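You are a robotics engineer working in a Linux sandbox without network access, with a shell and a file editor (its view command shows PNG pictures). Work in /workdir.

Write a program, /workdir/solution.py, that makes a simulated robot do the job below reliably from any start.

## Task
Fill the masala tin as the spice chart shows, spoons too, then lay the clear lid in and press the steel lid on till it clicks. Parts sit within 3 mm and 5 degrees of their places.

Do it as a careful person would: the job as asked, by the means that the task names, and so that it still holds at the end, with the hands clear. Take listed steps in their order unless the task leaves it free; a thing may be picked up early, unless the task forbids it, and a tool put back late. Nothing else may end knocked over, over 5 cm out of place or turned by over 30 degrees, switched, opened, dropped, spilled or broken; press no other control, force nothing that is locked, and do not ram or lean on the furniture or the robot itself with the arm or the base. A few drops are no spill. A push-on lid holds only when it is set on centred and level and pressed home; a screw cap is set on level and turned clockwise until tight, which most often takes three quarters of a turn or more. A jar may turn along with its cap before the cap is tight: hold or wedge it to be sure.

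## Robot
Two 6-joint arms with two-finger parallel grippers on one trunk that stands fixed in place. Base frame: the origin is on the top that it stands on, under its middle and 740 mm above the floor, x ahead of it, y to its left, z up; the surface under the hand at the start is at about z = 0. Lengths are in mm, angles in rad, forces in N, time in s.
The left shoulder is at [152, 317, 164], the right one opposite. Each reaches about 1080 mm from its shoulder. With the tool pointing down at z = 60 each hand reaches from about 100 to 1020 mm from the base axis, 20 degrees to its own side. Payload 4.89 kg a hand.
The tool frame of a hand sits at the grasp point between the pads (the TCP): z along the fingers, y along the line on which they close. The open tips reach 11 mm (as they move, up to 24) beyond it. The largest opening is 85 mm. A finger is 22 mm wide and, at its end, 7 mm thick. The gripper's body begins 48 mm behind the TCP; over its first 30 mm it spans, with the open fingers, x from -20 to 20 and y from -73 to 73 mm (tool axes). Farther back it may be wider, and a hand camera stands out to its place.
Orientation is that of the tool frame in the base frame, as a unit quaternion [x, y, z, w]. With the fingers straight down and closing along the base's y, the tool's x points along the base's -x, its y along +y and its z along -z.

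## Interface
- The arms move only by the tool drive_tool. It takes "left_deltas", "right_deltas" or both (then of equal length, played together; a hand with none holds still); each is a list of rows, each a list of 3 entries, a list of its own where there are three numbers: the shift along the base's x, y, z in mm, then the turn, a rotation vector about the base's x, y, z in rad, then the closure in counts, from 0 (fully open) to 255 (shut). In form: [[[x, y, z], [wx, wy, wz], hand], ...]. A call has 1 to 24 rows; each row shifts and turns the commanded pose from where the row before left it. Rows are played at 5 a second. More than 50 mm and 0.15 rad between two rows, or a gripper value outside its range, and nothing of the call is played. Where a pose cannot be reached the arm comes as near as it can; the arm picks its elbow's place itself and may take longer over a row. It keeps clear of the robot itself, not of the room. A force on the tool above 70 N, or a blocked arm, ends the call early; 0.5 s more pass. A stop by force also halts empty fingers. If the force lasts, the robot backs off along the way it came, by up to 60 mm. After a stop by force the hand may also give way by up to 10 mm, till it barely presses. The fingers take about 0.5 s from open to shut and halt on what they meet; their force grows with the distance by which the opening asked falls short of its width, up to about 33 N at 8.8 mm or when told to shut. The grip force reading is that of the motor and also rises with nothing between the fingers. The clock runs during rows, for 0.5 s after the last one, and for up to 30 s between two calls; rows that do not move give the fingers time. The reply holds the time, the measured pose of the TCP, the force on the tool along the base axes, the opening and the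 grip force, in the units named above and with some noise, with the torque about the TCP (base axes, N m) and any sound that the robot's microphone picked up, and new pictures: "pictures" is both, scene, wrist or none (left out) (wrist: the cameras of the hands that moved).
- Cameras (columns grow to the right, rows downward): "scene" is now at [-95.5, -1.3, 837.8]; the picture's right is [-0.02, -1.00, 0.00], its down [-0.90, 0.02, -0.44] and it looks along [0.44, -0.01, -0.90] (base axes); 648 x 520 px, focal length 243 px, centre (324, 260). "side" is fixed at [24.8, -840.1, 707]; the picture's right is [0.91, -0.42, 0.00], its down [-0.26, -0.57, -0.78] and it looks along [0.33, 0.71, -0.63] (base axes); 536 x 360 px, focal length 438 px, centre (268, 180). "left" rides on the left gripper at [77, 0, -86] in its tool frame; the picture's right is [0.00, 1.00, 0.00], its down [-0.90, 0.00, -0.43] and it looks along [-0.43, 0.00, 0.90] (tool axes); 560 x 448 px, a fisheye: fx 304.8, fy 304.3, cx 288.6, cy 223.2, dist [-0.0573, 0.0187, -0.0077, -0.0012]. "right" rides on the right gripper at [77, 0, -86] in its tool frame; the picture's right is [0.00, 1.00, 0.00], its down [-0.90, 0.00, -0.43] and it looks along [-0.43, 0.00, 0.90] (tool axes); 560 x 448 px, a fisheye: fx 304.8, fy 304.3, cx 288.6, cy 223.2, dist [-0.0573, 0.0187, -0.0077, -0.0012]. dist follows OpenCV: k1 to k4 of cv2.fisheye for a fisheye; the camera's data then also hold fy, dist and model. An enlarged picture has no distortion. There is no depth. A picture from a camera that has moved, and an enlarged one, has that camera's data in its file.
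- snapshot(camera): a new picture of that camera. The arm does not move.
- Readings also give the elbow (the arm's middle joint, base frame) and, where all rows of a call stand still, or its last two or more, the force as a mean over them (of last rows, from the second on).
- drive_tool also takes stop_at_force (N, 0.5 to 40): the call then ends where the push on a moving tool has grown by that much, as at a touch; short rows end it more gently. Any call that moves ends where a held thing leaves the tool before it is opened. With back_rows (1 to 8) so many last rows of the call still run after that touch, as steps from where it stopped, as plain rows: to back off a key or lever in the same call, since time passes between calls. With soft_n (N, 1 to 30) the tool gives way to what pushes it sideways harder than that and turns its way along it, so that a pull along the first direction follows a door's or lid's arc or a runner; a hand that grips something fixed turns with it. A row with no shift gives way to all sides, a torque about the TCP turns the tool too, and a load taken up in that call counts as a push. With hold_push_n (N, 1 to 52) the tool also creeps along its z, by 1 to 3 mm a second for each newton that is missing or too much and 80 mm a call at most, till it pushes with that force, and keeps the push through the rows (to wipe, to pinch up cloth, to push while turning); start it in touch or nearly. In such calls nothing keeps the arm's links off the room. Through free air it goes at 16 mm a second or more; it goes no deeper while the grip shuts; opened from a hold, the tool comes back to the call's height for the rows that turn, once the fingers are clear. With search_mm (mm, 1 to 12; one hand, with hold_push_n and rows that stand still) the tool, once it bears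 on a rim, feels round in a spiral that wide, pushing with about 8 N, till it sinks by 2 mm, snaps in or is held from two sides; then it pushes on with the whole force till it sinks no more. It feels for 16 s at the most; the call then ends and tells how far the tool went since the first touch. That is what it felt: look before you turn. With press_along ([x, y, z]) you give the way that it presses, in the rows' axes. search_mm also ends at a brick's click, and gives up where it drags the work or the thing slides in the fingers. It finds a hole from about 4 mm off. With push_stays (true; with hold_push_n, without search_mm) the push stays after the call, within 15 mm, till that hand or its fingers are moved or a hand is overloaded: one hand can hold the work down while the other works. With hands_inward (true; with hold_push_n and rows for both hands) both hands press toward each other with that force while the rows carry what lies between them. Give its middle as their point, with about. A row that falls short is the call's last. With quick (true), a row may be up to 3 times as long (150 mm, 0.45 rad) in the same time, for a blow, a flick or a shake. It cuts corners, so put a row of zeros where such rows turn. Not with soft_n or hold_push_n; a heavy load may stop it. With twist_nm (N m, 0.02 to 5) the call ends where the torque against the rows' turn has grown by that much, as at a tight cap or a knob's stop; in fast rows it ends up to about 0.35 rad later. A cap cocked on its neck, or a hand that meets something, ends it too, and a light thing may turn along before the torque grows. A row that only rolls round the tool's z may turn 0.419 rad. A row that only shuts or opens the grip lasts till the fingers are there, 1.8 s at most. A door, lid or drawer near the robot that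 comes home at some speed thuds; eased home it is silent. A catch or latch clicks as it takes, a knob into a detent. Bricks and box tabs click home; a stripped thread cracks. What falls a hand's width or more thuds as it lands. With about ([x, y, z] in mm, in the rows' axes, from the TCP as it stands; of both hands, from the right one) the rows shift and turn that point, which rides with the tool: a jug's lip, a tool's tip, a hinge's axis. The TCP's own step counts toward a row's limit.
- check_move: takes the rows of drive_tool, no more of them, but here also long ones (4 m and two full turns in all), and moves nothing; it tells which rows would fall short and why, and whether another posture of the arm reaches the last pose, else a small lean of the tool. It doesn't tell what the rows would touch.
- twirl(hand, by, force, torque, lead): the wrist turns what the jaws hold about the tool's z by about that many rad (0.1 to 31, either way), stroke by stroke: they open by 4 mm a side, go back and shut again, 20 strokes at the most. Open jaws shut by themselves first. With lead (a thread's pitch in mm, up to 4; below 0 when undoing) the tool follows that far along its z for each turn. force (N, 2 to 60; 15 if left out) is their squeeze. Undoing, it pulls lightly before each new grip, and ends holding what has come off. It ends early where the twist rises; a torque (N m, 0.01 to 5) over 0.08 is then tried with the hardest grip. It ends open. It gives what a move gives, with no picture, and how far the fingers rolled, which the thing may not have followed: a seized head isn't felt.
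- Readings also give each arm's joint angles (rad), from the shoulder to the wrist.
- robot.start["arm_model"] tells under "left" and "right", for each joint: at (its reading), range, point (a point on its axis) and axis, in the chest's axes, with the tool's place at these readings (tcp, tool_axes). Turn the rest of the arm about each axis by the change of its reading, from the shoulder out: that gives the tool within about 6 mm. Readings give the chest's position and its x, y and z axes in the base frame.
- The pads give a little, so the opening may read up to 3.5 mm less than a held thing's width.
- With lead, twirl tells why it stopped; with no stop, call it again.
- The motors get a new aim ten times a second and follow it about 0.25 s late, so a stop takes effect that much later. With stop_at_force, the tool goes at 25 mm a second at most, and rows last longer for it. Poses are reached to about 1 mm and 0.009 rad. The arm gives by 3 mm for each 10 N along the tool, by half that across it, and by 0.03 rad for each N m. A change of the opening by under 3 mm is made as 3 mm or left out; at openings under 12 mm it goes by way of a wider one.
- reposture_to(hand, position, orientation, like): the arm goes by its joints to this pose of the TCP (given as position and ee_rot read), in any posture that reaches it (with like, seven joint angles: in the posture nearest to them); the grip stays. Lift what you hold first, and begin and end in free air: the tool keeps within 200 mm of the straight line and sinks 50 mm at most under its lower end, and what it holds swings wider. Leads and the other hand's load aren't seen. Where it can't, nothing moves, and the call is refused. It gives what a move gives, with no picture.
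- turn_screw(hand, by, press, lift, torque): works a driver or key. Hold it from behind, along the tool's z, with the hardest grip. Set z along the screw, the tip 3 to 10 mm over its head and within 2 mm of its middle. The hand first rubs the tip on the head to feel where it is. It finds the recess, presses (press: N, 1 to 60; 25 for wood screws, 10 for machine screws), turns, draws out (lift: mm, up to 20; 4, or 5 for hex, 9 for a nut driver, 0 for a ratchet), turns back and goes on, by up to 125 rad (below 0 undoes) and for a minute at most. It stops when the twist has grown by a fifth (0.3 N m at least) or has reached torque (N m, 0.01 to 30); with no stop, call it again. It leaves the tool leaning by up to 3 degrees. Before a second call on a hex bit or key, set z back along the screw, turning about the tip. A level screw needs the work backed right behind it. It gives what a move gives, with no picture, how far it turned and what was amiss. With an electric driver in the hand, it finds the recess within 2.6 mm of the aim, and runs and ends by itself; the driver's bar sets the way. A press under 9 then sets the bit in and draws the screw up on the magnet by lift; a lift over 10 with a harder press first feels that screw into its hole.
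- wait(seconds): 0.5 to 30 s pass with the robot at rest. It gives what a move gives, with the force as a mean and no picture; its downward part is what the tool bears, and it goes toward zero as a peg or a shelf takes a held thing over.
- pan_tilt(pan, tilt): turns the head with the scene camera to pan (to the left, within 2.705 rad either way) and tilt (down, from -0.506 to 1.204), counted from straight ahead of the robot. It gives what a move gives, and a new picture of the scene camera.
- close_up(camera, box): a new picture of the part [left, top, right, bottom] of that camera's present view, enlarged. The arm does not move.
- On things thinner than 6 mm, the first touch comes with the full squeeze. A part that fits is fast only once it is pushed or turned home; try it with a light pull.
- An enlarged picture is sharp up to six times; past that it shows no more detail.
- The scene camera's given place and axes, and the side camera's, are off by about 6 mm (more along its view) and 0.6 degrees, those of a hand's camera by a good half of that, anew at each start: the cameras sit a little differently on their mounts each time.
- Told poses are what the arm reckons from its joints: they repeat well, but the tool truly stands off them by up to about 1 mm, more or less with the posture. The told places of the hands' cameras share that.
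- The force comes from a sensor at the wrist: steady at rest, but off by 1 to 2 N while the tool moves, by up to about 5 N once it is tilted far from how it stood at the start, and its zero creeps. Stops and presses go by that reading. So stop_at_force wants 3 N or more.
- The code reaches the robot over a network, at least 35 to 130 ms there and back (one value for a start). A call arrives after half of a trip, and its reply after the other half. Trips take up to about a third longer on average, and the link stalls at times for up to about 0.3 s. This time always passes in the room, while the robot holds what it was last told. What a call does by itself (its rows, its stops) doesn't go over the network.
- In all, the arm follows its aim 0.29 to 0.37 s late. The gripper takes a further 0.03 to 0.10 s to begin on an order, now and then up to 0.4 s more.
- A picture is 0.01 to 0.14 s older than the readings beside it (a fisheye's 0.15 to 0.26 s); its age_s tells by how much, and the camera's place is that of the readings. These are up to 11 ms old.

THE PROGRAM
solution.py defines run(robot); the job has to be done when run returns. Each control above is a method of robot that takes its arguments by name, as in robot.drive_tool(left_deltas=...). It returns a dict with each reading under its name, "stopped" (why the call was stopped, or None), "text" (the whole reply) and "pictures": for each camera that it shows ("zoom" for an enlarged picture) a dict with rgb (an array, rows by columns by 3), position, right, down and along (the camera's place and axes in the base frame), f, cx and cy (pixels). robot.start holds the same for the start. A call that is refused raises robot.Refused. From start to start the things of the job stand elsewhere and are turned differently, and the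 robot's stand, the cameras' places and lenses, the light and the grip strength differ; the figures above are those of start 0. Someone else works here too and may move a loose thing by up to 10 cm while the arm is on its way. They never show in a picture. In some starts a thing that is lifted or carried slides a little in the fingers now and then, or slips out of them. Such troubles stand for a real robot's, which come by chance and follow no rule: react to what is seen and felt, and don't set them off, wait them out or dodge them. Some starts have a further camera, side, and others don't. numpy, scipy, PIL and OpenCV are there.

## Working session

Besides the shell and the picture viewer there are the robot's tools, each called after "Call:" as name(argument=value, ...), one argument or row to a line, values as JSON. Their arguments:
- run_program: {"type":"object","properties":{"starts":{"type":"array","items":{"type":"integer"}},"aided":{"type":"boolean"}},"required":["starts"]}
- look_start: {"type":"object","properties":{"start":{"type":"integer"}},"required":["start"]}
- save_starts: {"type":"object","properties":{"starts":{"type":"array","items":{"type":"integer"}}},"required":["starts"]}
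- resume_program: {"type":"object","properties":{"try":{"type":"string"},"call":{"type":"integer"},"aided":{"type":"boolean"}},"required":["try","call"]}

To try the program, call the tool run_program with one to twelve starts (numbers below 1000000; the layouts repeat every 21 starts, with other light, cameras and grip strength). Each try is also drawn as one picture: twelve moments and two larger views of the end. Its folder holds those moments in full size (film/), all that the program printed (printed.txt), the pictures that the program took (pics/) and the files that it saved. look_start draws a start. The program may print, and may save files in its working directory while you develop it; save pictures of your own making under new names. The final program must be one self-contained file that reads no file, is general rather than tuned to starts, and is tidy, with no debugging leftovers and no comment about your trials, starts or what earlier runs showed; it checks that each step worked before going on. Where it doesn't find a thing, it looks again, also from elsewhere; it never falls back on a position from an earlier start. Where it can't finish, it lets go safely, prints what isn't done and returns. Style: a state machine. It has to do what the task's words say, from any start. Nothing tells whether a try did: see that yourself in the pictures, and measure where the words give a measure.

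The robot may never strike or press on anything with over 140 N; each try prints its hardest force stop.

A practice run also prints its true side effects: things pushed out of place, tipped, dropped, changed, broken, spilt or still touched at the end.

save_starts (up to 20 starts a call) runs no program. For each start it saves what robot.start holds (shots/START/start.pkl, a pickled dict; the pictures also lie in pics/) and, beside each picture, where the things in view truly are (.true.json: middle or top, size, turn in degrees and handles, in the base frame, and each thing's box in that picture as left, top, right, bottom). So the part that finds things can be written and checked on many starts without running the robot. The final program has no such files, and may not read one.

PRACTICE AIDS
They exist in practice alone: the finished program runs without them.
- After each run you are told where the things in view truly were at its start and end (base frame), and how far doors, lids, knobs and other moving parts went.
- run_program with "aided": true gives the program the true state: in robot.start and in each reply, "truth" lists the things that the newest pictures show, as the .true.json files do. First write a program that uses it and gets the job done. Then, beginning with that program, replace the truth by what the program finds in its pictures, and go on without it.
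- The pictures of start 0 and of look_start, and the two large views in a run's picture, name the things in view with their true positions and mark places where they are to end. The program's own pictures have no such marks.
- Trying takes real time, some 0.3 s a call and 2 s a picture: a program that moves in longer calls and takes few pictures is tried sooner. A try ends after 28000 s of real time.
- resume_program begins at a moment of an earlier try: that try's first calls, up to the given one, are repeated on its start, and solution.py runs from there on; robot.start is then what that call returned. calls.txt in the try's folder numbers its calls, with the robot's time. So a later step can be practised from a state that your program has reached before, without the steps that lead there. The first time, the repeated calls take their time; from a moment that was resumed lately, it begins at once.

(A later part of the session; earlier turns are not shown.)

```bash
cd /workdir && cat src/3_view.py src/4c_tipped.py
```

```text
# ---------------------------------------------------------------------------------- pictures

class View:
    """A picture with its camera, and how far each pixel sees before the robot itself is in the way.

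    slack is how far the camera's height may be off.
    """

    def __init__(self, picture, capsules, slack=0.0):
        self.picture, self.capsules, self.slack = picture, capsules, slack
        self.position = np.array(picture["position"], float)
        self.axes = np.column_stack([picture[name] for name in ("right", "down", "along")])
        self.log = np.log(picture["rgb"].astype(np.float32) + 8)
        self.sight = np.full(self.log.shape[:2], 1e5, np.float32)
        spheres = [(centre, 1.05 * radius + 1.5) for start, end, radius in capsules
                   for centre in np.linspace(start, end, int(2 * length(end - start) / radius) + 2)]
        for centre, radius in sorted(spheres, key=lambda sphere: -length(sphere[0] - self.position)):
            self._hide_sphere(centre, radius)
        if "dist" in picture:
            rows, columns = np.indices(self.sight.shape)
            self.sight[np.hypot(columns - picture["cx"], rows - picture["cy"]) > 0.93 * picture["f"]] = 0

    def _hide_sphere(self, centre, radius):
        distance = length(centre - self.position)
        if distance > radius + 5:
            ring = heading(around(16))[:, :2] @ np.linalg.svd((centre - self.position)[None])[2][1:]
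            self._hide(centre + radius / np.sqrt(1 - (radius / distance) ** 2) * ring, distance)

    def _hide(self, outline, beyond=0.0):
        pixels = self.project(outline)
        pixels = pixels[np.abs(pixels).max(1) < 9000]
        if len(pixels) > 2:
            cv2.fillConvexPoly(self.sight, cv2.convexHull(pixels.astype(np.int32)), beyond)

    def corrected(self, axes, error):
        """The same picture with its camera shifted and turned by an error that is given in these axes."""
        turn = Rotation.from_rotvec(axes @ error[3:])
        directions = dict(zip(("right", "down", "along"), turn.apply(self.axes.T)))
        return View({**self.picture, **directions, "position": self.position + axes @ error[:3]}, self.capsules)

    def without(self, things, rims=()):
        """The same view with what these things hide masked out, and what lies within the rims of others."""
        view = copy(self)
        view.sight = self.sight.copy()
        for thing in things:
            view._hide(thing.outline())
        for thing in rims:
            view._hide(thing.circle(thing.kind.radius + 3, thing.rim_height))
        return view

    def project(self, points):
        """Columns and rows of points; those that the lens cannot see land far outside."""
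        lens, local = self.picture, (points - self.position) @ self.axes
        off_axis = np.hypot(local[..., 0], local[..., 1]) + 1e-9
        angle = np.arctan2(off_axis, local[..., 2])
        if "dist" in lens:
            spread = angle * np.polyval([*lens["dist"][::-1], 1], angle ** 2)
        else:
            spread = np.tan(angle)
        pixels = local[..., :2] * (spread / off_axis)[..., None] * [lens["f"], lens.get("fy", lens["f"])]
        return np.where(angle[..., None] < 1.3, pixels + [lens["cx"] - 0.5, lens["cy"] - 0.5], -1e4)

    def sample(self, points):
        """Log colours at a grid of points, and which of the points are in plain view."""
        pixels = self.project(points).astype(np.float32)
        colours = cv2.remap(self.log, pixels, None, cv2.INTER_LINEAR, borderMode=cv2.BORDER_REPLICATE)
        return colours, cv2.remap(self.sight, pixels, None, cv2.INTER_NEAREST) > length(points - self.position)

    def sees(self, points):
        return self.sample(points[None])[1][0]

    def grain(self, point):
        """The size of a pixel at this point."""
        return length(point - self.position) / self.picture["f"]

    def colour(self, points):
        """The middling colour of those points that are in view, against the table's."""
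        colours, seen = self.sample(points[None])
        return np.median(colours[seen], 0) - self.table_colour if seen.mean() > 0.25 else np.full(3, np.nan)

    @cached_property
    def table_colour(self):
        """The commonest colour of the surface before the robot."""
        colours, seen = self.sample(grid([0, -650], [550, 650], 10))
        colours = colours[seen]
        if len(colours) < 20:
            raise Trouble("the table is out of sight")
        colour = np.median(colours, 0)
        for width in (0.15, 0.08):
            offsets = length(tint(colours - colour))
            colour = np.median(colours[offsets <= max(width, np.percentile(offsets, 20))], 0)
        return colour


def grid(low, high, pitch, height=0.0):
    """Points over a level rectangle; x runs along the first index."""
    x, y = (np.arange(low[axis], high[axis], pitch) for axis in (0, 1))
    return np.stack(np.broadcast_arrays(x[:, None], y[None], height), -1).astype(float)


def tint(colours):
    """Log colours without their brightness."""
    return colours - colours.mean(-1, keepdims=True)


def best_run(sums):
    """The start and the end of the stretch with the greatest total."""
    totals = np.r_[0, np.cumsum(sums)]
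    end = np.argmax(totals - np.minimum.accumulate(totals))
    return np.argmin(totals[:end + 1]), end


def find_table(views):
    """The rectangle that holds the most of the table's colour and the least of other colours."""
    pitch, half = 8, 1400
    points = grid([-half, -half], [half + 1, half + 1], pitch)
    evidence, counts = np.zeros((2, *points.shape[:2]), np.float32)
    for view in views:
        colours, seen = view.sample(points)
        offset = cv2.GaussianBlur(colours, None, 0.7) - view.table_colour
        seen &= offset.min(-1) < 0.4
        evidence += seen * np.clip(2 - length(tint(offset)) / 0.02, -1, 1)
        counts += seen
    evidence = evidence / np.maximum(counts, 1) - 0.01
    fits = []
    for yaw in np.arange(-45, 45, 0.5):
        aligned = cv2.warpAffine(evidence, cv2.getRotationMatrix2D((half / pitch,) * 2, -yaw, 1), evidence.shape)
        across = (half - 400) // pitch, (half + 400) // pitch
        for _ in range(2):
            along = best_run(aligned[:, slice(*across)].sum(1))
            across = best_run(aligned[slice(*along)].sum(0))
        low, high = (np.array([along, across]).T - 0.5) * pitch - half
        fits.append((aligned[slice(*along), slice(*across)].sum(), Table(np.radians(yaw), low, high)))
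    table = max(fits, key=lambda fit: fit[0])[1]
    if (table.high - table.low).min() < 400:
        raise Trouble("the table is out of sight")
    return table


# ---------------------------------------------------------------------------------- a cup that may have tipped

CUP_SPOKES = heading(around(16))
CUP_CIRCLES = np.array([radius * CUP_SPOKES + height * UP - CUP_MIDDLE  # its mouth, its foot and its spice
                        for radius, height in (CUP.rim, (CUP_FOOT, 0), (26.3, SPICE_TOP))])


def edge_picture(view, blur):
    """The edges of a whole picture, as edge_field gives them, in two channels; and what is seen in a third."""
    colours, seen = cv2.GaussianBlur(view.log, None, 0.8), view.sight > 1000
    slopes = np.gradient(colours, axis=1) + 1j * np.gradient(colours, axis=0)
    edges = (slopes ** 2).mean(-1) / ((np.abs(slopes) ** 2).mean(-1) + EDGE_STEP ** 2) * seen
    return cv2.GaussianBlur(np.dstack([edges.real, edges.imag, seen]).astype(np.float32), None, blur)


def rate_lies(view, picture, lies):
    """How well the edges bear out a cup; a lie is its middle, then x and y of the rotation vector that tips it."""
    axes = Rotation.from_rotvec(np.pad(lies[:, 3:], ((0, 0), (0, 1)))).as_matrix()
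    rays = np.einsum("ni,nij->nj", view.position - lies[:, :3], axes)[:, None, None] - CUP_CIRCLES
    shown = ((rays * CUP_SPOKES).sum(-1) > 0) | (rays[..., 2] * CUP_CIRCLES[..., 2] > 0)
    to_mouth = (CUP.height - SPICE_TOP) / np.maximum(rays[:, 2, :, 2:], 1)
    shown[:, 2] = apart(CUP_CIRCLES[2] + to_mouth * rays[:, 2], UP) < 25
    pixels = view.project(lies[:, None, :3] + CUP_CIRCLES.reshape(-1, 3) @ axes.transpose(0, 2, 1))
    edges = cv2.remap(picture, pixels.astype(np.float32), None, cv2.INTER_LINEAR).reshape(rays.shape)
    spots = (pixels @ [1, 1j]).reshape(shown.shape)
    along = np.roll(spots, 1, -1) - np.roll(spots, -1, -1) + 1e-6
    fits = -((edges @ [1, 1j, 0]) * along.conj() / along).real - 0.2 * edges[..., 2]
    return (shown * fits * np.abs(along)).sum((1, 2)) * view.grain(lies[:, :3]) / (4 * np.pi * CUP.radius)


def random_lies(world, centre, reach, random):
    """Lies of a cup that rests on the table or on the tin's floor, or is perched in the tin or on its rim."""
    count = 12 * reach ** 2
    ways, tilts = heading(random.uniform(-np.pi, np.pi, (2, count))), np.arccos(random.uniform(-0.2, 1.05, count).clip(0.05, 1))
    middles = centre + reach * np.sqrt(random.random((count, 1))) * ways[0]
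    over = apart(middles, world.all(TIN)[0].place) < TIN.radius
    middles[:, 2] = middle_height(tilts) + over * (TIN_FLOOR + random.uniform(-60, 62, count).clip(0))
    return np.column_stack([middles, tilts[:, None] * ways[1, :, :2]])


def fit_cup(views, world, centre, random):
    """A cup near a centre that these views show and the world does not hold, however it lies."""
    others = [thing for thing in world.things if thing.kind is not TIN]
    views = [view.without(world.boards, rims=others) for view in views]
    lies = random_lies(world, centre, 95, random)
    for blur, kept, copies in ((3.5, 600, 30), (2.5, 200, 40), (1.8, 80, 60), (1.2, 30, 100), (0.8, 10, 200), (0.5, 1, 1)):
        lies = lies[(world.room(lies[:, :3]) > 16) & (length(lies[:, 3:]) < np.pi / 2 + 0.02 * blur)]
        if not len(lies) or len(views) < 2:
            return None
        batches, pictures = np.array_split(lies, len(lies) // 2000 + 1), [edge_picture(view, blur) for view in views]
        scores = np.mean([np.concatenate([rate_lies(view, picture, batch) for batch in batches])
                          for view, picture in zip(views, pictures)], 0)
        best = lies[np.argsort(-scores)[:kept]]
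        lies = random.normal(np.repeat(best, copies, 0), blur * np.array([0.8, 0.8, 1.2, 0.03, 0.03]))
        lies[::3, 3:] *= 1 - np.pi / length(lies[::3, 3:])[:, None]  # with mouth and foot changed over
    place, tilt, yaw = best[0, :3] - CUP_MIDDLE, length(best[0, 3:]), bearing(best[0, 3:]) - np.pi / 2
    DBG.append((scores.max(), place.copy(), tilt))
    if tilt < 0.3 and place[2] < world.support(CUP, place) + 3.5:
        place[2], tilt = world.support(CUP, place), 0.0
    cup = Thing(CUP, place, yaw, tilt=tilt * (tilt > 0.1))
    cup.colours = [np.zeros(3)] if cup.tilt else [spice_colour(view, cup) for view in views]
    return cup if scores.max() > 0.19 + 0.08 * np.cos(tilt) else None


def odd_spots(view, world):
    """Places on the table where something about as large as a cup shows that the world does not hold."""
    points = grid(view.position - 300, view.position + 300, 4, CUP.height)
    colours, seen = view.without(world.things + world.boards).sample(points)
    seen &= (view.grain(points) < SEARCH_GRAIN) & (world.table.inset(points) > 40) & (from_feet(points) > 20)
    odd = seen & ~is_bare(0.7 * (cv2.GaussianBlur(colours, None, 1) - view.table_colour))
    return points[ndimage.uniform_filter(odd.astype(float), 7) > 0.8] * [1, 1, 0]
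```

```bash
cd /workdir && cat src/7_job.py | sed -n 1,340p
```

```text
# ---------------------------------------------------------------------------------- the job

SLOT_ORDER = (0, 3, 4, 2, 1, 5, 6)  # the leaflet's order; 0 is the middle, then clockwise from the far side


class State(Enum):
    SURVEY = auto()
    READ_CHART = auto()
    SEARCH = auto()
    CALIBRATE = auto()
    CHOOSE = auto()
    EXAMINE = auto()
    APPROACH = auto()
    GRASP = auto()
    SET_ASIDE = auto()
    TURN_OVER = auto()
    PUT = auto()
    INSPECT = auto()
    NUDGE_CUP = auto()
    NUDGE_SPOON = auto()
    PRESS = auto()
    RECOVER = auto()
    FINISH = auto()


@dataclass(eq=False)
class Step:
    """One part to be put in its place; slot is where that is on the chart."""
    kind: Kind
    spice: str = ""
    slot: int = 0
    thing: Thing = None
    tries: Counter = field(default_factory=Counter)
    failed: list = field(default_factory=list)

    def __str__(self):
        return f"{self.spice} {self.kind.name}".strip()


class Job:
    """The state machine. Each state is the method of its name, and returns the next state."""

    def __init__(self, robot):
        self.rig = Rig(robot)
        self.world = self.rig.world
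        self.arm = self.world.arms[0]
        self.steps, self.step = [], None
        self.pattern_yaw = 0.0
        self.closed = False
        self.placing = self.pick = self.hold = None
        self.last_seen = self.tin_seen_by = None
        self.strayed = set()  # kinds of which a part has gone missing above the table
        self.troubles = []

    def run(self):
        state = State.SURVEY
        for _ in range(600):
            if state is State.FINISH:
                break
            try:
                state = getattr(self, state.name.lower())()
            except Trouble as trouble:
                print(f"{state.name.lower()}: {trouble}")
                self.troubles.append(trouble)
                state = State.RECOVER if len(self.troubles) < 25 else State.FINISH
        self.finish()

    # What is where

    @property
    def tin(self):
        return self.world.all(TIN)[0]

    @property
    def calibrated(self):
        return all(arm.camera_error is not None for arm in self.world.arms)

    def contents(self):
        held = self.hold and self.hold.thing
        return [thing for thing in self.world.things if thing.kind is not TIN and thing is not held
                and thing.place[2] > 0 and apart(thing.place, self.tin.place) < TIN.radius]

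    def missing(self):
        kinds = COUNTS if self.calibrated else [TIN]
        return [kind for kind in kinds if len(self.world.all(kind)) < COUNTS[kind]]

    def fallen(self):
        return [thing for thing in self.world.things if thing.fallen and thing.kind in (CUP, SPOON)]

    def places(self, step):
        """Where a step's part belongs in the tin and, for a spoon, also the middle of its cup."""
        place = self.tin.place + (RING_RADIUS if step.slot else 0) * heading(self.pattern_yaw - (step.slot - 1) * np.pi / 3)
        if step.kind is not SPOON:
            return [place + SEATS[TIN, step.kind] * UP]
        cups = [cup.place for cup in self.world.all(CUP) if apart(cup.place, place) < 10]
        return [middle + SPICE_TOP * UP for middle in [place + TIN_FLOOR * UP, *cups]]

    def target(self, step):
        """Where to leave a step's part; a spoon goes a hair toward its bowl, for the fingers' sake."""
        yaw = self.pattern_yaw - np.pi / 2
        return Thing(step.kind, np.mean(self.places(step), 0) - 0.6 * (step.kind is SPOON) * heading(yaw), yaw, step.spice)

    def is_placed(self, step):
        """Whether a step's part is in its place; the margins widen once it has been corrected a few times."""
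        if step.thing is None or step.thing.place[2] != self.target(step).place[2]:
            return False
        patience = min(step.tries["nudge"] + max(step.tries["put"] - 1, 0), 3) / 3
        margin = {CUP: 1.6 + 1.1 * patience, SPOON: 1.9 + patience}.get(step.kind, 4.5)
        askew = step.kind is SPOON and abs(wrap(step.thing.yaw - self.target(step).yaw)) > 0.045 + 0.035 * patience
        return not askew and all(apart(step.thing.place, place) < margin for place in self.places(step))

    def use(self, arm):
        """Makes this the working arm, with the other one out of its way."""
        if arm is not self.arm:
            self.arm.park()
            self.arm = arm

    def look_at(self, aim, distance, arms=None, turn=None, pitch=0.0):
        """Brings a hand over a point and returns its view; turn asks for a turn of the wrist."""
        yaws, pitches = np.array(list(product(around(24), np.radians([0, 20, -20, 35, -35, 50])))).T
        options = []
        for arm in arms or self.world.arms:
            poses = arm.unwound(backed_off(np.column_stack([np.tile(aim, (len(yaws), 1)), yaws, pitches]), distance))
            room, own = self.world.margins(arm, poses, WIDE_OPEN)
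            own = np.minimum(own, self.world.margins(arm, poses, WIDE_OPEN, sight_line(distance))[1] + 10)
            costs = 0.2 * effort(poses, arm.pose) if turn is None else 90 * np.abs(twist(arm.hand, poses) - turn)
            costs += 400 * np.abs(pitches - pitch)
            options += [(cost + 60 * (arm is not self.arm), arm, pose)
                        for cost, pose, fits in zip(costs, poses, (room > 12) & (own > 0)) if fits]
        for _, arm, pose in sorted(options, key=lambda option: option[0])[:4]:
            self.use(arm)
            path = arm.route(pose)
            if path:
                arm.follow(path)
                if arm.opening < WIDE_OPEN - 5:
                    arm.set_opening(WIDE_OPEN)
                return arm.look()
        return None

    def scene(self, pan=0.0, tilt=1.15):
        return self.rig.view(self.rig.call("pan_tilt", pan=pan, tilt=tilt)["pictures"]["scene"])

    def close_up(self, scene, points):
        """The scene camera's enlarged view of these points."""
        pixels = np.clip(scene.project(points), 0, scene.sight.shape[::-1])
        box = [*pixels.min(0).tolist(), *pixels.max(0).tolist()]
        return self.rig.view(self.rig.call("close_up", camera="scene", box=box)["pictures"]["zoom"])

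    def note_table(self, view, kinds=COUNTS):
        for thing in take_stock(view, self.world, kinds, self.strayed):
            self.forget(thing)

    def note_tin(self, view, weight=1.0):
        """Measures the tin and what shows in it, which counts with this weight; returns what was not found."""
        tin, contents = self.tin, sorted(self.contents(), key=lambda thing: -thing.place[2])
        lids = [thing for thing in contents if thing.kind in LIDS]
        landmark = lids[0] if lids and lids[0].kind is STEEL_LID else tin
        found = locate(view, self.world, landmark, [tin, *contents])
        if found is None:
            return [landmark]
        shift = (found.place - tin.place) * [1, 1, 0]
        for thing in (tin, *contents):
            thing.place = thing.place + shift
        landmark.place, unseen = found.place, []
        for thing in [] if self.hold else lids[:1] or contents:
            found = measure(view, thing)
            if found is None:
                unseen.append(thing)
            else:
                thing.place = thing.place + weight * (found.place - thing.place)
                thing.yaw += weight * wrap(found.yaw - thing.yaw)
        return unseen

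    def suspect_cup(self, view):
        """Marks the likeliest place at which a strayed cup may lie tipped over, to be examined."""
        if CUP in self.strayed and CUP in self.missing() and TIN not in self.missing() and not self.fallen():
            places = [place for place in (self.tin.place, *odd_spots(view, self.world))
                      if all(apart(place, mirage) > 50 for mirage in self.world.mirages)]
            places.sort(key=lambda place: apart(place, self.last_seen))
            self.world.things += [Thing(CUP, place, colours=[np.zeros(3)], fallen=True) for place in places[:1]]

    def forget(self, thing):
        """Strikes a part that is not where it was from the world, together with what lay in it."""
        self.last_seen = thing.place
        lost = [other for other in self.world.things if other is thing or (thing.kind, other.kind) in SEATS
                and other.place[2] > thing.place[2] and apart(other.place, thing.place) < thing.kind.radius]
        self.strayed |= {other.kind for other in lost if other.place[2] > 0 or other.fallen or other.upset}
        self.world.things = [other for other in self.world.things if other not in lost]
        for step in self.steps:
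            if step.thing in lost:
                step.thing = None

    # The states

    def survey(self):
        """Finds the table and its walls, and clears the arms away from the view."""
        self.world.table = find_table([self.scene()])
        for arm in self.world.arms:
            arm.set_opening(WIDE_OPEN)
            arm.choose_rest()
        self.world.table = find_table([self.scene(0.5), self.scene()])
        self.pattern_yaw = self.world.table.yaw
        return State.READ_CHART

    def read_chart(self):
        """Finds the two boards and turns the chart into the list of steps."""
        for pan in (self.world.table.yaw, self.world.table.yaw - 0.4, self.world.table.yaw + 0.4):
            scene = self.scene(pan, 0.9)
            self.world.boards = find_boards(scene, self.world.table)
            if not self.world.boards:
                continue
            self.world.table.reach_under(self.world.boards)
            chart = self.world.boards[0]
            reading = read_chart(self.close_up(scene, chart.corners(30)), chart)
            if reading:
                spices, with_spoon = reading
                self.steps = ([Step(CUP, spices[slot], slot) for slot in SLOT_ORDER]
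                              + [Step(SPOON, spices[slot], slot) for slot in with_spoon]
                              + [Step(CLEAR_LID), Step(STEEL_LID)])
                return State.SEARCH
        raise Trouble("the spice chart could not be read")

    def search(self):
        """Looks over the table until every part is accounted for; before the calibration, only for the tin."""
        for pan in (0, 0.4, -0.4):
            if TIN in self.missing() and not self.calibrated:
                self.note_table(self.scene(pan), [TIN])
        cells = grid([-120, -760], [680, 800], 20)
        wanted = np.minimum(self.world.table.inset(cells), from_feet(cells)) > 20
        focus, spread = (np.array([280, 0]), 500) if self.last_seen is None else (self.last_seen, 120)
        for distance in (200, 140, 260):
            unseen = wanted.copy()
            for _ in range(14):
                if self.fallen() or not self.missing():
                    return State.CHOOSE if self.calibrated else State.CALIBRATE
                unseen &= self.world.room(cells + 2 * UP) > 10
                if not unseen.any():
                    break
                need = ndimage.gaussian_filter(unseen * np.exp(-apart(cells, focus) / spread), 3) * unseen
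                aim = cells[np.unravel_index(np.argmax(need), need.shape)]
                unseen[apart(cells, aim) < 50] = False
                view = self.look_at(aim, distance)
                if view is not None:
                    self.note_table(view, COUNTS if self.calibrated else [TIN])
                    self.suspect_cup(view)
                    seen = view.without(self.world.all(TIN)).sample(cells)[1] & view.sample(cells + 40 * UP)[1]
                    seen &= view.grain(cells) < 1.1
                    unseen[ndimage.binary_erosion(seen, border_value=1)] = False
        print("Not found:", ", ".join(kind.name for kind in self.missing()))
        return State.FINISH

    def calibrate(self):
        """Learns how a hand's camera sits on its mount, from views of the tin's rim from all sides."""
        arm = min(self.world.arms, key=lambda arm: (arm.camera_error is not None, arm is not self.arm))
        sightings = []
        for turn, distance in ((2.2, 150), (1.1, 60), (0, 170), (-1.1, 60), (-2.2, 110)):
            view = self.look_at(self.tin.place + TIN.height * UP, distance, [arm], turn)
            found = view and measure(view, self.tin, 35, least_score=0.45)
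            if found:
                self.tin.place = found.place * [1, 1, 0]
                sightings.append((view, arm.axes, found))
        error, disagreement = fit_camera(sightings) if len(sightings) > 2 else (None, np.inf)
        if disagreement > 0.6 + 0.1 * len(self.troubles):
            self.forget(self.tin)
            raise Trouble("the tin did not stay in its place for the calibration")
        arm.camera_error = error
        views = [view.corrected(axes, error) for view, axes, _ in sightings]
        self.world.boards = [fit_board(views, board) for board in self.world.boards]
        self.note_tin(views[-1])
        for view in views:
            self.note_table(view)
        return State.CHOOSE if self.calibrated else State.CALIBRATE

    def choose(self):
        """Takes the first step that is not done."""
        if self.fallen():
            return State.EXAMINE
        if self.missing():
            return State.SEARCH
        self.strayed.clear()
        name_cups(self.world)
        self.bind_parts()
        covered = max([0] + [index for index, step in enumerate(self.steps)
                             if step.kind in LIDS and step.thing in self.contents()])
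        open_steps = [step for step in self.steps[covered:] if not self.is_placed(step)]
        if not open_steps:
            return State.PRESS
        self.step = step = max(open_steps, key=lambda step: step.thing.upset)
        if max(step.tries["put"], step.tries["nudge"]) > 7 or step.tries["approach"] > 24:
            return State.FINISH
        if step.kind not in LIDS and not step.thing.upset and length(step.thing.place - self.target(step).place) < 15:
            return State.NUDGE_CUP if step.kind is CUP else State.NUDGE_SPOON
        return State.APPROACH

    def bind_parts(self):
        for step in self.steps:
            if step.kind is CUP:
                step.thing = next(cup for cup in self.world.all(CUP) if cup.spice == step.spice)
            elif step.thing is None:
                spare = [thing for thing in self.world.all(step.kind) if all(thing is not each.thing for each in self.steps)]
                step.thing = min(spare, key=lambda thing: apart(thing.place, self.target(step).place))

    def examine(self):
        """Looks at a fallen part from several sides, to learn how it has landed."""
        thing, views = self.fallen()[0], []
        aim, distance, pitch = (thing.place + 30 * UP, 120, -0.35) if thing.kind is CUP else (thing.place, 90, 0.0)
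        for turn in (2.4, 0.8, -0.8, -2.4):
            view = self.look_at(aim, distance, [self.arm] if views else None, turn, pitch)
            views += [view] if view else []
        self.forget(thing)
        found = fit_cup(views, self.world, aim, self.rig.random) if thing.kind is CUP else side_up(views, thing)
        if found is None:
            self.world.mirages.append(thing.place)
        else:
            self.world.things.append(found)
        return State.CHOOSE if len(self.world.mirages) < 12 else State.FINISH

    def approach(self):
        """Brings the open hand just over the part, and checks that the part is where it was."""
        step, thing = self.step, self.step.thing
        step.tries["approach"] += 1
        self.placing = Righting(self.world) if thing.flipped else Placing(self.world, thing, self.target(step))
        direct = list(self.placing.picks(thing))
        easy = [pick for pick in direct if pick.roomy and not pick.count_like(step.failed)]
        self.pick, path = (self.reachable(easy) or self.reachable(direct + list(shifting_picks(self.world, thing)))
                           or (None, None))
        if self.pick is None:
            raise Trouble(f"the {thing} is out of reach")
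        if self.pick.direct and (self.tin_seen_by is None or thing.kind in LIDS and self.tin_seen_by is not self.arm):
            return State.INSPECT
        arm, grip = self.arm, self.pick.grip
        arm.set_opening(self.pick.opening)
        arm.follow(path)
        for _ in range(3):
            before, view = replace(thing), arm.look()
            found = locate(view, self.world, thing) if measurable(view, thing) else thing
            if found is None:
                step.failed.append(self.pick)
```

```bash
cd /workdir && cat src/7_job.py | sed -n 341,660p
```

```text
            if thing in self.contents() and (found is None or apart(found.place, thing.place) > 6):
                return State.INSPECT
            if found is None:
                self.forget(thing)
                return State.SEARCH
            thing.place, thing.yaw = found.place, found.yaw
            self.note_table(view)
            if self.missing():
                return State.SEARCH
            turn = wrap(thing.yaw - before.yaw) if grip.turn is not None else 0.0
            if apart(thing.place, before.place) > 12 or abs(turn) > 0.3:
                return State.CHOOSE
            self.pick.pose = grip.poses(arm, thing, self.pick.pose[4], self.pick.pose[3:4] + turn)[0]
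            if apart(thing.place, before.place) < 3 and abs(turn) < 0.1:
                name_cups(self.world)
                return State.GRASP if thing.kind is not CUP or thing.spice == self.step.spice else State.CHOOSE
            arm.move(grip.hover(self.pick.pose))
        return State.CHOOSE

    def reachable(self, picks):
        """The best pick that its arm has a way to, with that way."""
        for pick in varied([replace(pick, score=pick.score - 20 * pick.count_like(self.step.failed)) for pick in picks], 6):
            self.use(pick.arm)
            path = pick.arm.route(pick.grip.hover(pick.pose), then=[pick.pose, shifted(pick.pose, 14 * UP)],
                                  opening=pick.opening)
            if path:
                return pick, path
        return None

    def grasp(self):
        """Lowers the fingers round the part, shuts them if it is between them, and lifts it a little."""
        arm, pick, thing = self.arm, self.pick, self.pick.thing
        hover = pick.grip.hover(pick.pose)
        if arm.move(hover, pick.pose, step=5, stop_at_force=6) and effort(arm.pose, pick.pose) > 3:
            self.step.failed.append(pick)
            arm.move(hover)
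            raise Trouble(f"the fingers met something on the way to the {thing}")
        view = arm.look()
        found = measure(view, thing) if measurable(view, thing) else thing
        if found is None or apart(found.place, thing.place) > (6 if thing.flipped else 3):
            self.step.failed.append(pick)
            arm.move(hover)
            return State.CHOOSE
        pick.pose = shifted(pick.pose, found.place - thing.place)
        thing.place = found.place
        arm.trim(pick.pose)
        LOG['F']=arm.reading('force')
        arm.set_opening(pick.grip.shut)
        if not pick.grip.holds(arm):
            self.step.failed.append(pick)
            arm.set_opening(pick.opening)
            arm.move(hover)
            raise Trouble(f"the fingers did not close on the {thing}")
        self.hold = Hold(arm, thing, pick.grip)
        if pick.direct and thing.flipped:
            return State.TURN_OVER
        in_tin = apart(thing.place, self.tin.place) < TIN.radius
        arm.move(shifted(arm.pose, max(14, in_tin * (TIN.height + 12 + 15 * np.sin(thing.tilt) - thing.place[2])) * UP), step=7)
        return State.PUT if pick.direct else State.SET_ASIDE

    def check_hold(self, view):
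        """Measures how the part lies in the hand; tells whether that is still much as it was taken."""
        hold, pose = self.hold, self.arm.pose
        if not hold.grip.holds(self.arm):
            raise Trouble(f"the {hold.thing} has slipped out")
        found = measure_held(view, hold.carried(pose))
        return hold.note(found) < 4 if found else self.step.tries["put"] > 3

    def carry(self, goal, then):
        """Takes the held part to a pose, if it can without passing over other parts."""
        hold = self.hold
        loose = [thing for thing in self.world.loose() if thing not in (hold.thing, self.tin)]

        def beside(things, poses):
            places = poses[:, :3] + turned(hold.offset, poses[:, 3])
            gaps = [apart(places, thing.place) - thing.kind.radius - hold.thing.kind.radius for thing in things]
            return np.min([*gaps, np.full(len(poses), 99)], 0)

        shunned = [] if hold.thing.kind in LIDS else [loose + [self.tin], loose + self.contents()]
        for things in (*shunned, loose, []):
            path = self.arm.route(goal, hold.load(), [hold.thing], then, partial(beside, things))
            if path:
                self.arm.follow(path, step=22)
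                return True
        return False

    def lower(self, pose, beyond=4):
        """Lowers the held part until it bears on something; returns how far short of the pose that was."""
        self.arm.lift(pose[2] - beyond - self.arm.position[2], 4, stop_at_force=4)
        return self.arm.position[2] - pose[2]

    def let_go(self, opening):
        thing, found = self.hold.thing, self.hold.carried(self.arm.pose)
        self.arm.set_opening(opening)
        thing.place, thing.yaw = np.r_[found.place[:2], self.world.support(thing.kind, found.place)], found.yaw
        thing.fallen, self.hold = thing.tilt > 0, None

    def set_aside(self):
        """Puts the held part on a free spot, to be taken again with a better grip."""
        hold = self.hold
        for _, pose in zip(range(5), spots_aside(self.world, hold, self.placing)):
            if self.carry(shifted(pose, 14 * UP), [pose, hold.grip.hover(pose)]):
                self.lower(pose, beyond=14)
                self.let_go(hold.grip.opening)
                self.arm.move(hold.grip.hover(self.arm.pose))
                return State.CHOOSE
        raise Trouble(f"there is no free spot for the {hold.thing}")

    def turn_over(self):
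        """Tips a spoon that lies upside down over its bowl's edge, so that it settles the right way up."""
        arm, spoon = self.arm, self.hold.thing
        arm.move(*somersault(self.pick.pose, spoon), step=15)
        self.let_go(BY_FOOT.opening)
        self.forget(spoon)
        arm.move(shifted(arm.pose, 50 * UP), step=15)
        return State.SEARCH

    def put_poses(self, yaws=None):
        """The poses that leave the held part in its place, best first."""
        hold, target = self.hold, self.target(self.step)
        if hold.thing.kind is SPOON:
            yaws = np.array([target.yaw - hold.turn])
        poses = hold.poses(target.place, around(240) if yaws is None else yaws)
        scores = rate_puts(self.world, self.arm, poses, hold.thing, hold.grip, target, -2.5)
        scores -= 0.4 * np.abs(poses[:, 3] - self.arm.pose[3])
        return [poses[index] for index in np.argsort(-scores) if np.isfinite(scores[index])]

    def tin_has_stayed(self, above):
        """Looks past a held lid that is about to hide the tin."""
        for side in (1, -1):
            if self.carry(shifted(above, 60 * side * heading(above[3] + np.pi / 2)), [above]):
                found = measure(self.arm.look().without([self.hold.carried(self.arm.pose)]), self.tin)
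                return found is not None and apart(found.place, self.tin.place) < 4
        return True

    def wind_in(self, above):
        """Circles down past the rim of the tin, which leaves the clear lid little play; tells whether it got in."""
        helix = [shifted(above, 2.2 * heading(turn) - (11 + 1.1 * turn) * UP) for turn in np.linspace(0, 2.5 * np.pi, 11)]
        return not self.arm.move(*helix, shifted(above, -21 * UP), step=4, stop_at_force=15)

    def set_in(self, pose, above):
        """Lowers the held part from above its place, and lets go of it if it gets there."""
        arm, kind = self.arm, self.step.kind
        self.rig.heard_click = False
        if kind is CLEAR_LID and not self.wind_in(above) or self.lower(pose) > (8.5 if kind in LIDS else 2.5):
            arm.move(above, step=15)
            return False
        if kind is not CLEAR_LID:
            arm.trim(pose)
        self.let_go(self.hold.grip.width + RELEASE)
        arm.lift(20, 8)
        return True

    def put(self):
        """Carries the part over its place, lines it up by sight, and sets it down."""
        arm, step = self.arm, self.step
        step.tries["put"] += 1
        poses = self.check_hold(arm.look()) and self.put_poses()
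        if not poses:
            return State.SET_ASIDE
        if step.kind in LIDS and not self.tin_has_stayed(over_tin(poses[0], self.target(step))):
            self.tin_seen_by = None
            return State.SET_ASIDE
        for pose in poses[:60:15]:
            if self.carry(over_tin(pose, self.target(step)), [pose]):
                break
        else:
            return State.SET_ASIDE
        for _ in range(4):
            view = arm.look()
            if step.kind not in LIDS and self.tin in self.note_tin(view):
                self.tin_seen_by = None
                return State.SET_ASIDE
            poses = self.check_hold(view) and self.put_poses(pose[3] + np.radians(np.arange(-8, 9)))
            if not poses:
                return State.SET_ASIDE
            pose, above = poses[0], over_tin(poses[0], self.target(step))
            lined_up = apart(above, arm.pose) < 5
            arm.move(above)
            if lined_up and self.set_in(pose, above):
                return State.INSPECT
            if lined_up and step.kind in LIDS:
                break
        self.tin_seen_by = None
        return State.SET_ASIDE

    def inspect(self):
        """Measures everything in the tin from above, and from a second side before it finds fault."""
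        arm = self.arm
        if arm.pose[2] < TIN.height + 50:
            arm.lift(TIN.height + 55 - arm.pose[2], 25)
        other_side, looks = np.copysign(1.2, -twist(arm.hand, arm.pose)[0]), 1
        for turn in (None, other_side, -other_side):
            view = self.look_at(self.tin.place + TIN.height * UP, 75, [arm], turn)
            unseen = self.note_tin(view, 1 / looks) if view is not None else [self.tin]
            if not unseen:
                self.tin_seen_by = arm
                if looks > 1 or all(self.is_placed(step) for step in self.steps if step.thing in self.contents()):
                    return State.CHOOSE
                looks += 1
        for thing in unseen if looks == 1 else []:
            self.forget(thing)
        return State.CHOOSE

    def reach_over(self, start, end, opening):
        """Brings a hand over the start of a short level stroke; returns the stroke's poses for that hand."""
        for arm, turn in product(sorted(self.world.arms, key=lambda arm: arm is not self.arm), (0, np.pi)):
            first = arm.unwound(np.array([start + [0, 0, 0, turn, 0]]))[0]
            above, last = shifted(first, 45 * UP), first + end - start
            if self.world.margins(arm, np.array([above, first, last]), opening)[1].min() >= 0:
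                self.use(arm)
                path = arm.route(above, then=[first, last])
                if path:
                    arm.follow(path)
                    arm.set_opening(opening)
                    return first, last
        raise Trouble(f"the {self.step} is out of reach")

    def nudge_cup(self):
        """Slides a cup in the tin to its place by spreading the fingertips inside it."""
        cup, target = self.step.thing, self.target(self.step)
        self.step.tries["nudge"] += 1
        spread = 2 * (np.sqrt(CUP.rings[0][0] ** 2 - FINGER_HALF_WIDTH ** 2) - 7) + 0.8
        height, yaw = (CUP.height - 4 + tip_reach(spread)) * UP, bearing(target.place - cup.place) + np.pi / 2
        start, end = self.reach_over(*(np.r_[thing.place + height, yaw, 0] for thing in (cup, target)), 20)
        if measure(self.arm.look(), cup) and not self.arm.move(start, step=5, stop_at_force=5):
            self.arm.move(end, step=3)
            self.arm.trim(end)
            self.arm.set_opening(spread)
            self.arm.set_opening(24)
        return State.INSPECT

    def nudge_spoon(self):
        """Slides and turns a spoon in its cup with the shut fingertips resting on it."""
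        spoon, target = self.step.thing, self.target(self.step)
        self.step.tries["nudge"] += 1
        start = np.r_[spoon.place + (SPOON.height + tip_reach(0)) * UP, spoon.yaw, 0]
        stroke = np.r_[(target.place - spoon.place)[:2], 0, wrap(target.yaw - spoon.yaw), 0]
        start, _ = self.reach_over(start, start + stroke, 0)
        arm = self.arm
        if arm.move(shifted(start, 5 * UP), shifted(start, -4 * UP), step=3, stop_at_force=3) and arm.pose[2] < start[2] + 3:
            arm.lift(-1.5, 2)
            arm.glide(stroke)
        return State.INSPECT

    def press(self):
        """Presses on the steel lid's knob with the shut fingers until the lid clicks home."""
        self.step = step = self.steps[-1]
        step.tries["press"] += 1
        if step.tries["press"] > 4:
            return State.FINISH
        arm = self.arm
        knob = arm.unwound(np.array([[*(step.thing.place + (STEEL_LID.height + tip_reach(0)) * UP), arm.pose[3], 0]]))[0]
        above = shifted(knob, 25 * UP)
        arm.set_opening(0)
        arm.travel(above)
        arm.move(shifted(knob, -8 * UP), step=3, stop_at_force=4)
        arm.drive(arm.still(20), hold_push_n=50)
        self.closed = self.rig.heard_click
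        arm.take_aim(arm.pose)
        arm.move(above)
        return State.FINISH if self.closed else State.INSPECT

    def recover(self):
        """Gets the hand into a known state after something went wrong."""
        arm, hold = self.arm, self.hold
        if not self.steps:
            return State.SURVEY if len(self.troubles) < 3 else State.FINISH
        if hold and hold.grip.holds(arm):
            arm.lift(max(TIN.height + 15 - hold.carried(arm.pose).place[2], 0), 15)
            self.note_tin(arm.look().without([hold.carried(arm.pose)]))
            self.tin_seen_by = None
            return State.SET_ASIDE
        if hold:
            hold.thing.place = hold.carried(arm.pose).place
            self.forget(hold.thing)
            self.hold = None
        if arm.pose[2] < 110:
            arm.move(backed_off(arm.pose, (110 - arm.pose[2]) / np.cos(arm.pose[4])), step=15)
        thing = self.step and self.step.thing
        if not self.calibrated or TIN in self.missing():
            return State.SEARCH
        if thing and (thing.upset or thing in self.world.loose()):
            self.forget(thing)
            return State.SEARCH
        return State.INSPECT

    def finish(self):
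        """Leaves the hands empty and clear, and tells what is not done."""
        try:
            if self.hold:
                self.lower(shifted(self.arm.pose, -self.hold.carried(self.arm.pose).place[2] * UP))
                self.let_go(self.hold.grip.width + 2 * RELEASE)
                self.arm.move(backed_off(self.arm.pose, 50), step=15)
            self.arm.park()
        except Trouble as trouble:
            print(f"The hand could not be cleared: {trouble}")
        if self.closed:
            print("The tin is filled and closed.")
        elif self.steps and not self.missing():
            left = [f"place the {step}" for step in self.steps if not self.is_placed(step)]
            print("Not done:", ", ".join(left + ["press the steel lid on"]))
        else:
            print("Not done: the tin is not filled and closed.")


def run(robot):
    Job(robot).run()
```

```bash
cd /workdir && cat src/4a_vision.py
```

```text
# ---------------------------------------------------------------------------------- finding and measuring parts

EDGE_STEP = 0.05  # the change of log colour over a pixel that makes half an edge
CUP_INNER_EDGE = (1.6, 1.5)  # how far inside and under the outer one it runs
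SEARCH_GRAIN = 1.3  # the largest size of a pixel at which small parts are looked for


def edge_field(view, points):
    """Over a grid: how clear an edge there is, with twice the angle of its normal as a phase; and what is seen."""
    colours, seen = view.sample(points)
    colours = cv2.GaussianBlur(colours, None, 0.6)
    slopes = sum(unit * np.gradient(colours, axis=axis) for axis, unit in enumerate((1, 1j)))
    slopes *= np.clip(view.grain(points) / length(points[1, 0] - points[0, 0]), 1, 2.5)[..., None]
    edges = (slopes ** 2).mean(-1) / ((np.abs(slopes) ** 2).mean(-1) + EDGE_STEP ** 2)
    return ndimage.gaussian_filter((edges * seen).astype(np.complex64), 0.8), seen


def match(view, thing, reach, pitch):
    """Slides a part's contour about its place; returns the places, how well it fits at each, and at which yaw."""
    half, span = int(thing.kind.radius / pitch) + 2, int(reach / pitch)
    points = thing.place + pitch * grid([-half - span] * 2, [half + span + 1] * 2, 1) + thing.rim_height * UP
    edges, seen = edge_field(view, points)
    scores, yaws = [], thing.yaw + around(36 if thing.kind is SPOON else 1)
    for yaw in yaws:
        contour, normals = replace(thing, place=np.zeros(3), yaw=yaw).contour()
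        cells = tuple(np.round(half - contour[:, :2] / pitch).astype(int).T)
        kernel = np.zeros((2 * half + 1,) * 2, np.complex64)
        np.add.at(kernel, cells, np.exp(-2j * bearing(normals)) / len(contour))
        visible = fftconvolve(seen.astype(np.float32), np.abs(kernel), "valid")
        scores.append(fftconvolve(edges, kernel, "valid").real / np.maximum(visible, 0.4))
    places = points[half:-half, half:-half] - thing.rim_height * UP
    return places, np.max(scores, 0), yaws[np.argmax(scores, 0)]


def edge_clearness(colours, spacing):
    """From 0 to 1, how clear an edge there is along rows of colours that have so many samples to a pixel."""
    slopes = length(ndimage.gaussian_filter1d(colours, spacing / 2, axis=1, order=1)) * spacing / np.sqrt(3)
    return ndimage.gaussian_filter1d(slopes / (slopes + EDGE_STEP), spacing / 3, axis=1)


def trace(view, thing):
    """Where the edge lies along each normal of a part's contour: points, normals, offsets, and clearness.

    Both edges of a cup's thin rim count together; of the edges of other rims, the outer one is taken.
    """
    points, normals = thing.contour()
    edges, outward = (((0, 0), CUP_INNER_EDGE), 0) if thing.kind is CUP else (((0, 0),), 0.35)
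    grain = float(np.median(view.grain(points)))
    reach, step = max(2.0, 2.5 * grain), grain / 3
    offsets = np.arange(-reach - 3 * grain, reach + 3 * grain, step)
    along, clearness = np.cross(UP, normals)[:, None] * max(grain, 0.6), 0
    for inward, lower in edges:
        rays = points[:, None] + normals[:, None] * (offsets[:, None] - inward) - lower * UP
        colours = np.mean([view.sample(rays + side * along)[0] for side in (-1, 0, 1)], 0)
        clearness += edge_clearness(colours, grain / step) / len(edges)
    crests = (clearness == ndimage.maximum_filter1d(clearness, 3, axis=1)) & (np.abs(offsets) < reach)
    peaks = np.argmax((crests * clearness * (1 + outward * offsets / reach))[:, 1:-1], 1) + 1
    rows, seen = np.arange(len(peaks)), view.sample(rays)[1].all(1)
    before, at, after = (clearness[rows, peaks + shift] for shift in (-1, 0, 1))
    found = offsets[peaks] + step * np.clip((after - before) / (4 * at - 2 * before - 2 * after + 1e-9), -0.5, 0.5)
    weights = np.clip(4 * at - 1.2, 0, 1) * crests[rows, peaks]
    return points[seen], normals[seen], found[seen], weights[seen]


def refine(view, thing):
    """Fits a part to the edges near its contour; returns it and the share of its contour that they bear out."""
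    thing, share, loose = replace(thing), 0.0, view.slack > 0
    for _ in range(3):
        points, normals, offsets, weights = trace(view, thing)
        seen = len(points) / len(thing.contour()[0])
        if seen < 0.1:
            return thing, 0.0
        sight = points - view.position
        rise, turn = -(normals * sight).sum(1) / sight[:, 2], np.cross(points - thing.place, normals)[:, 2] / 20
        effects = np.column_stack([normals[:, :2], rise * loose, turn, np.full(len(points), not loose)])
        stiffness = np.diag([0.05, 0.05, 0.05, 0.05, 0.04 * len(points) / seen])
        tolerance, change = max(0.6, 0.9 * float(np.median(view.grain(points)))), np.zeros(5)
        for widen in (3, 2, 1.5, 1.5):
            trust = weights / (1 + ((offsets - effects @ change) / (widen * tolerance)) ** 2) ** 2
            change = np.linalg.solve(effects.T * trust @ effects + stiffness, effects.T * trust @ offsets)
        thing.place, thing.yaw = thing.place + change[:3], thing.yaw + change[3] / 20
        share = (weights * (np.abs(offsets - effects @ change) < 1.5 * tolerance)).mean() * min(1, seen / 0.25)
    return thing, share


def measure(view, thing, reach=7, least_score=0.3, least_share=0.45):
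    """The part as this view shows it, if it is within reach of where it should be."""
    fits = []
    for height in np.linspace(-view.slack, view.slack, 2 * int(view.slack / 2) + 1):
        raised = replace(thing, place=thing.place + height * UP)
        places, scores, yaws = match(view, raised, reach, 1.0)
        best = np.unravel_index(np.argmax(scores - 0.03 * length(places - thing.place) / reach), scores.shape)
        fits.append((scores[best], replace(thing, place=places[best], yaw=yaws[best])))
    score, found = max(fits, key=lambda fit: fit[0])
    found, share = refine(view, found)
    found.share, found.score = share, score
    return found if score > least_score and share > least_share else None


def measure_held(view, thing):
    """The same for a part in the fingers; of a spoon, only the two ends show between the pads."""
    if thing.kind is not SPOON:
        return measure(view, thing, 13)
    step, ahead = 0.2, heading(thing.yaw)
    along, slides = np.arange(-36, 36, step), np.arange(-12, 12, step)
    line = thing.place + SPOON.height * UP + along[:, None] * ahead
    colours = view.sample(line + np.linspace(-2, 2, 7)[:, None, None] * np.cross(UP, ahead))[0].mean(0)
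    clearness = edge_clearness(colours[None], view.grain(thing.place) / step)[0]
    scores = sum(np.interp(slides + end, along, clearness) for end in (-SPOON.radius, SPOON.radius)) / 2
    best = np.argmax(scores - 0.015 * np.abs(slides))
    DBG.append((slides[best], scores[best]))
    return replace(thing, place=thing.place + slides[best] * ahead) if scores[best] > 0.35 else None


def is_bare(colour):
    """Whether a colour, taken against the table's, is that of the table in light or shade."""
    return (length(tint(colour)) < 0.06) & (colour.mean(-1) < 0.3)


def spice_colour(view, cup):
    return view.colour(cup.circle(11, (SPICE_TOP + CUP.height) / 2))


def looks_right(view, thing):
    """Whether the colours within a part's contour are those of its kind."""
    kind, loose = thing.kind, thing.place[2] == 0
    if kind is CUP:
        return not is_bare(spice_colour(view, thing))
    if kind is SPOON:
        ahead = heading(thing.yaw)
        body = [view.colour(thing.circle(5, 8) - BOWL_OFFSET * ahead), view.colour(thing.circle(2, 10) + 11 * ahead)]
        steel = all(length(tint(colour)) < 0.35 and not is_bare(colour) for colour in body)
        return steel and (is_bare(view.colour(thing.circle(25, 0))) or not loose)
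    disc = view.colour(thing.circle(55, kind.rim[1]))
    if kind is CLEAR_LID:
        return not loose or length(tint(disc)) < 0.1 and not is_bare(view.colour(thing.circle(6, kind.height)))
    knob = view.colour(thing.circle(6, kind.rim[1] + STEEL_LID.height - STEEL_LID.rim[1]))
    darker = (disc - knob).mean()
    return not is_bare(disc) and (darker > 0.5 if kind is STEEL_LID else darker < 0.5)


def well_seen(view, thing):
    near = view.grain(thing.place) < (SEARCH_GRAIN if thing.kind is not TIN else 5)
    return near and view.sees(thing.contour()[0]).mean() > (0.85 if thing.kind is SPOON and not thing.fallen else 0.55)


def measurable(view, thing):
    return not thing.tilt and view.sees(thing.contour()[0]).mean() > 0.3


def spot(view, world, kind, centre, reach, fallen=False):
    """Yields parts of a kind near a centre that the world does not hold yet.

    A fallen part is also looked for inside others, and a fallen spoon on less evidence, as it gets examined.
    """
    score, share = {CUP: (0.52, 0.45), SPOON: (0.45, 0.6) if fallen else (0.5, 0.8)}.get(kind, (0.42, 0.45))
    areas = [(view.without(world.loose() + world.boards), centre, reach, score)]
    areas += [(view, host.place + SEATS[host.kind, kind] * UP, play(host.kind, kind), score if kind is CUP else 0.62)
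              for host in world.things
              if fallen and (host.kind, kind) in SEATS and apart(host.place, centre) < reach + host.kind.radius]
    for shown, middle, reach, score in areas:
        places, scores, yaws = match(shown, Thing(kind, middle), reach, np.clip(kind.radius / 15, 1.4, 3))
        peaks = (scores == ndimage.maximum_filter(scores, 9)) & (scores > 0.35) & (world.table.inset(places) > -20)
        for index in np.argsort(-scores[peaks])[:20]:
            thing = Thing(kind, places[peaks][index], yaws[peaks][index], fallen=fallen)
            known = any(apart(other.place, thing.place) < 1.8 * kind.rim[0] for other in world.all(kind))
            if known or world.support(kind, thing.place) > middle[2] or not well_seen(shown, thing):
                continue
            found = measure(shown, thing, 4, score, share)
            if found and world.could_hold(found):
                found.place[2] = middle[2]
                DBG.append((found, scores[peaks][index], looks_right(shown, found)))
                if looks_right(shown, found):
                    yield found


def locate(view, world, thing, carried=()):
    """The part where it should be, or else nearby, where it may have been moved with what it carries."""
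    with world.changed([thing, *carried]):
        nearby = spot(view, world, thing.kind, thing.place, 140) if carried or thing.place[2] == 0 else iter(())
        return measure(view, thing) or next(nearby, None)


def side_up(views, spoon):
    """The spoon, lying that way up for which views from different sides agree best on its place."""
    fits = []
    for flipped in (False, True):
        found = [fit for fit in (measure(view, replace(spoon, flipped=flipped), 12) for view in views) if fit]
        if len(found) > 1:
            places = np.array([fit.place for fit in found])
            middle = np.median(places, 0)
            fits.append((np.median(apart(places, middle)), replace(found[0], place=middle, fallen=False)))
    DBG.append(fits)
    return min(fits, key=lambda fit: fit[0], default=(0, None))[1]


def take_stock(view, world, kinds, strayed=()):
    """Measures the loose parts of these kinds again and adds missing ones; returns those gone from their place.

    The strayed kinds are also looked for inside other parts.
    """
    gone = []
    for kind in kinds:
        count = COUNTS[kind]
        for thing in world.all(kind):
            shown = view.without([other for other in world.loose() + world.boards if other is not thing])
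            if thing.place[2] == 0 and kind is not TIN and well_seen(shown, thing):
                found = measure(shown, thing)
                thing.misses = 0 if found else thing.misses + 1
                if found:
                    thing.place, thing.yaw = found.place, found.yaw
                    thing.colours += [spice_colour(shown, thing)] if kind is CUP else []
                elif thing.misses > 1 or not looks_right(shown, thing):
                    gone.append(thing)
        if len(world.all(kind)) < count:
            reach = 420 if kind is not TIN else 700
            for found in spot(view, world, kind, view.position * [1, 1, 0], reach, kind in strayed):
                found.colours = [spice_colour(view, found)] if kind is CUP else []
                world.things.append(found)
                if len(world.all(kind)) == count:
                    break
    return gone


def name_cups(world):
    cups = world.all(CUP)
    weights = [min(len(cup.colours), 4) for cup in cups]
    for cup, spice in zip(cups, name_spices([np.nanmedian(cup.colours, 0) for cup in cups], weights)):
        cup.spice = spice


def fit_camera(sightings):
    """How a hand's camera is shifted and turned on its mount, and how far the views then still disagree.

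    A sighting is a view, the tool's axes at the time, and the tin as that view shows it.
    """
    rays = []
    for view, axes, tin in sightings:
        points, normals, offsets, weights = trace(view, tin)
        rays.append((view.position, axes, (points + normals * offsets[:, None] - view.position) @ axes, weights))

    def misfits(unknowns):
        shift, turn, middle = np.split(unknowns, [3, 6])
        rows = []
        for position, axes, sight, weights in rays:
            camera, sight = position + axes @ shift, Rotation.from_rotvec(turn).apply(sight) @ axes.T
            points = camera + sight * (TIN.rim[1] - camera[2]) / sight[:, 2:]
            rows.append((apart(points, middle) - TIN.rim[0]) * weights)
        return rows

    spreads = np.array([4, 4, 4, 0.005, 0.005, 0.0005])  # a round rim tells nothing of a roll about the tool's z
    fit = least_squares(lambda unknowns: np.concatenate([*misfits(unknowns), unknowns[:6] / spreads]),
                        np.r_[np.zeros(6), sightings[0][2].place[:2]], loss="soft_l1", f_scale=0.5, x_scale="jac")
    return fit.x[:6], max(np.median(np.abs(row)) for row in misfits(fit.x))
```

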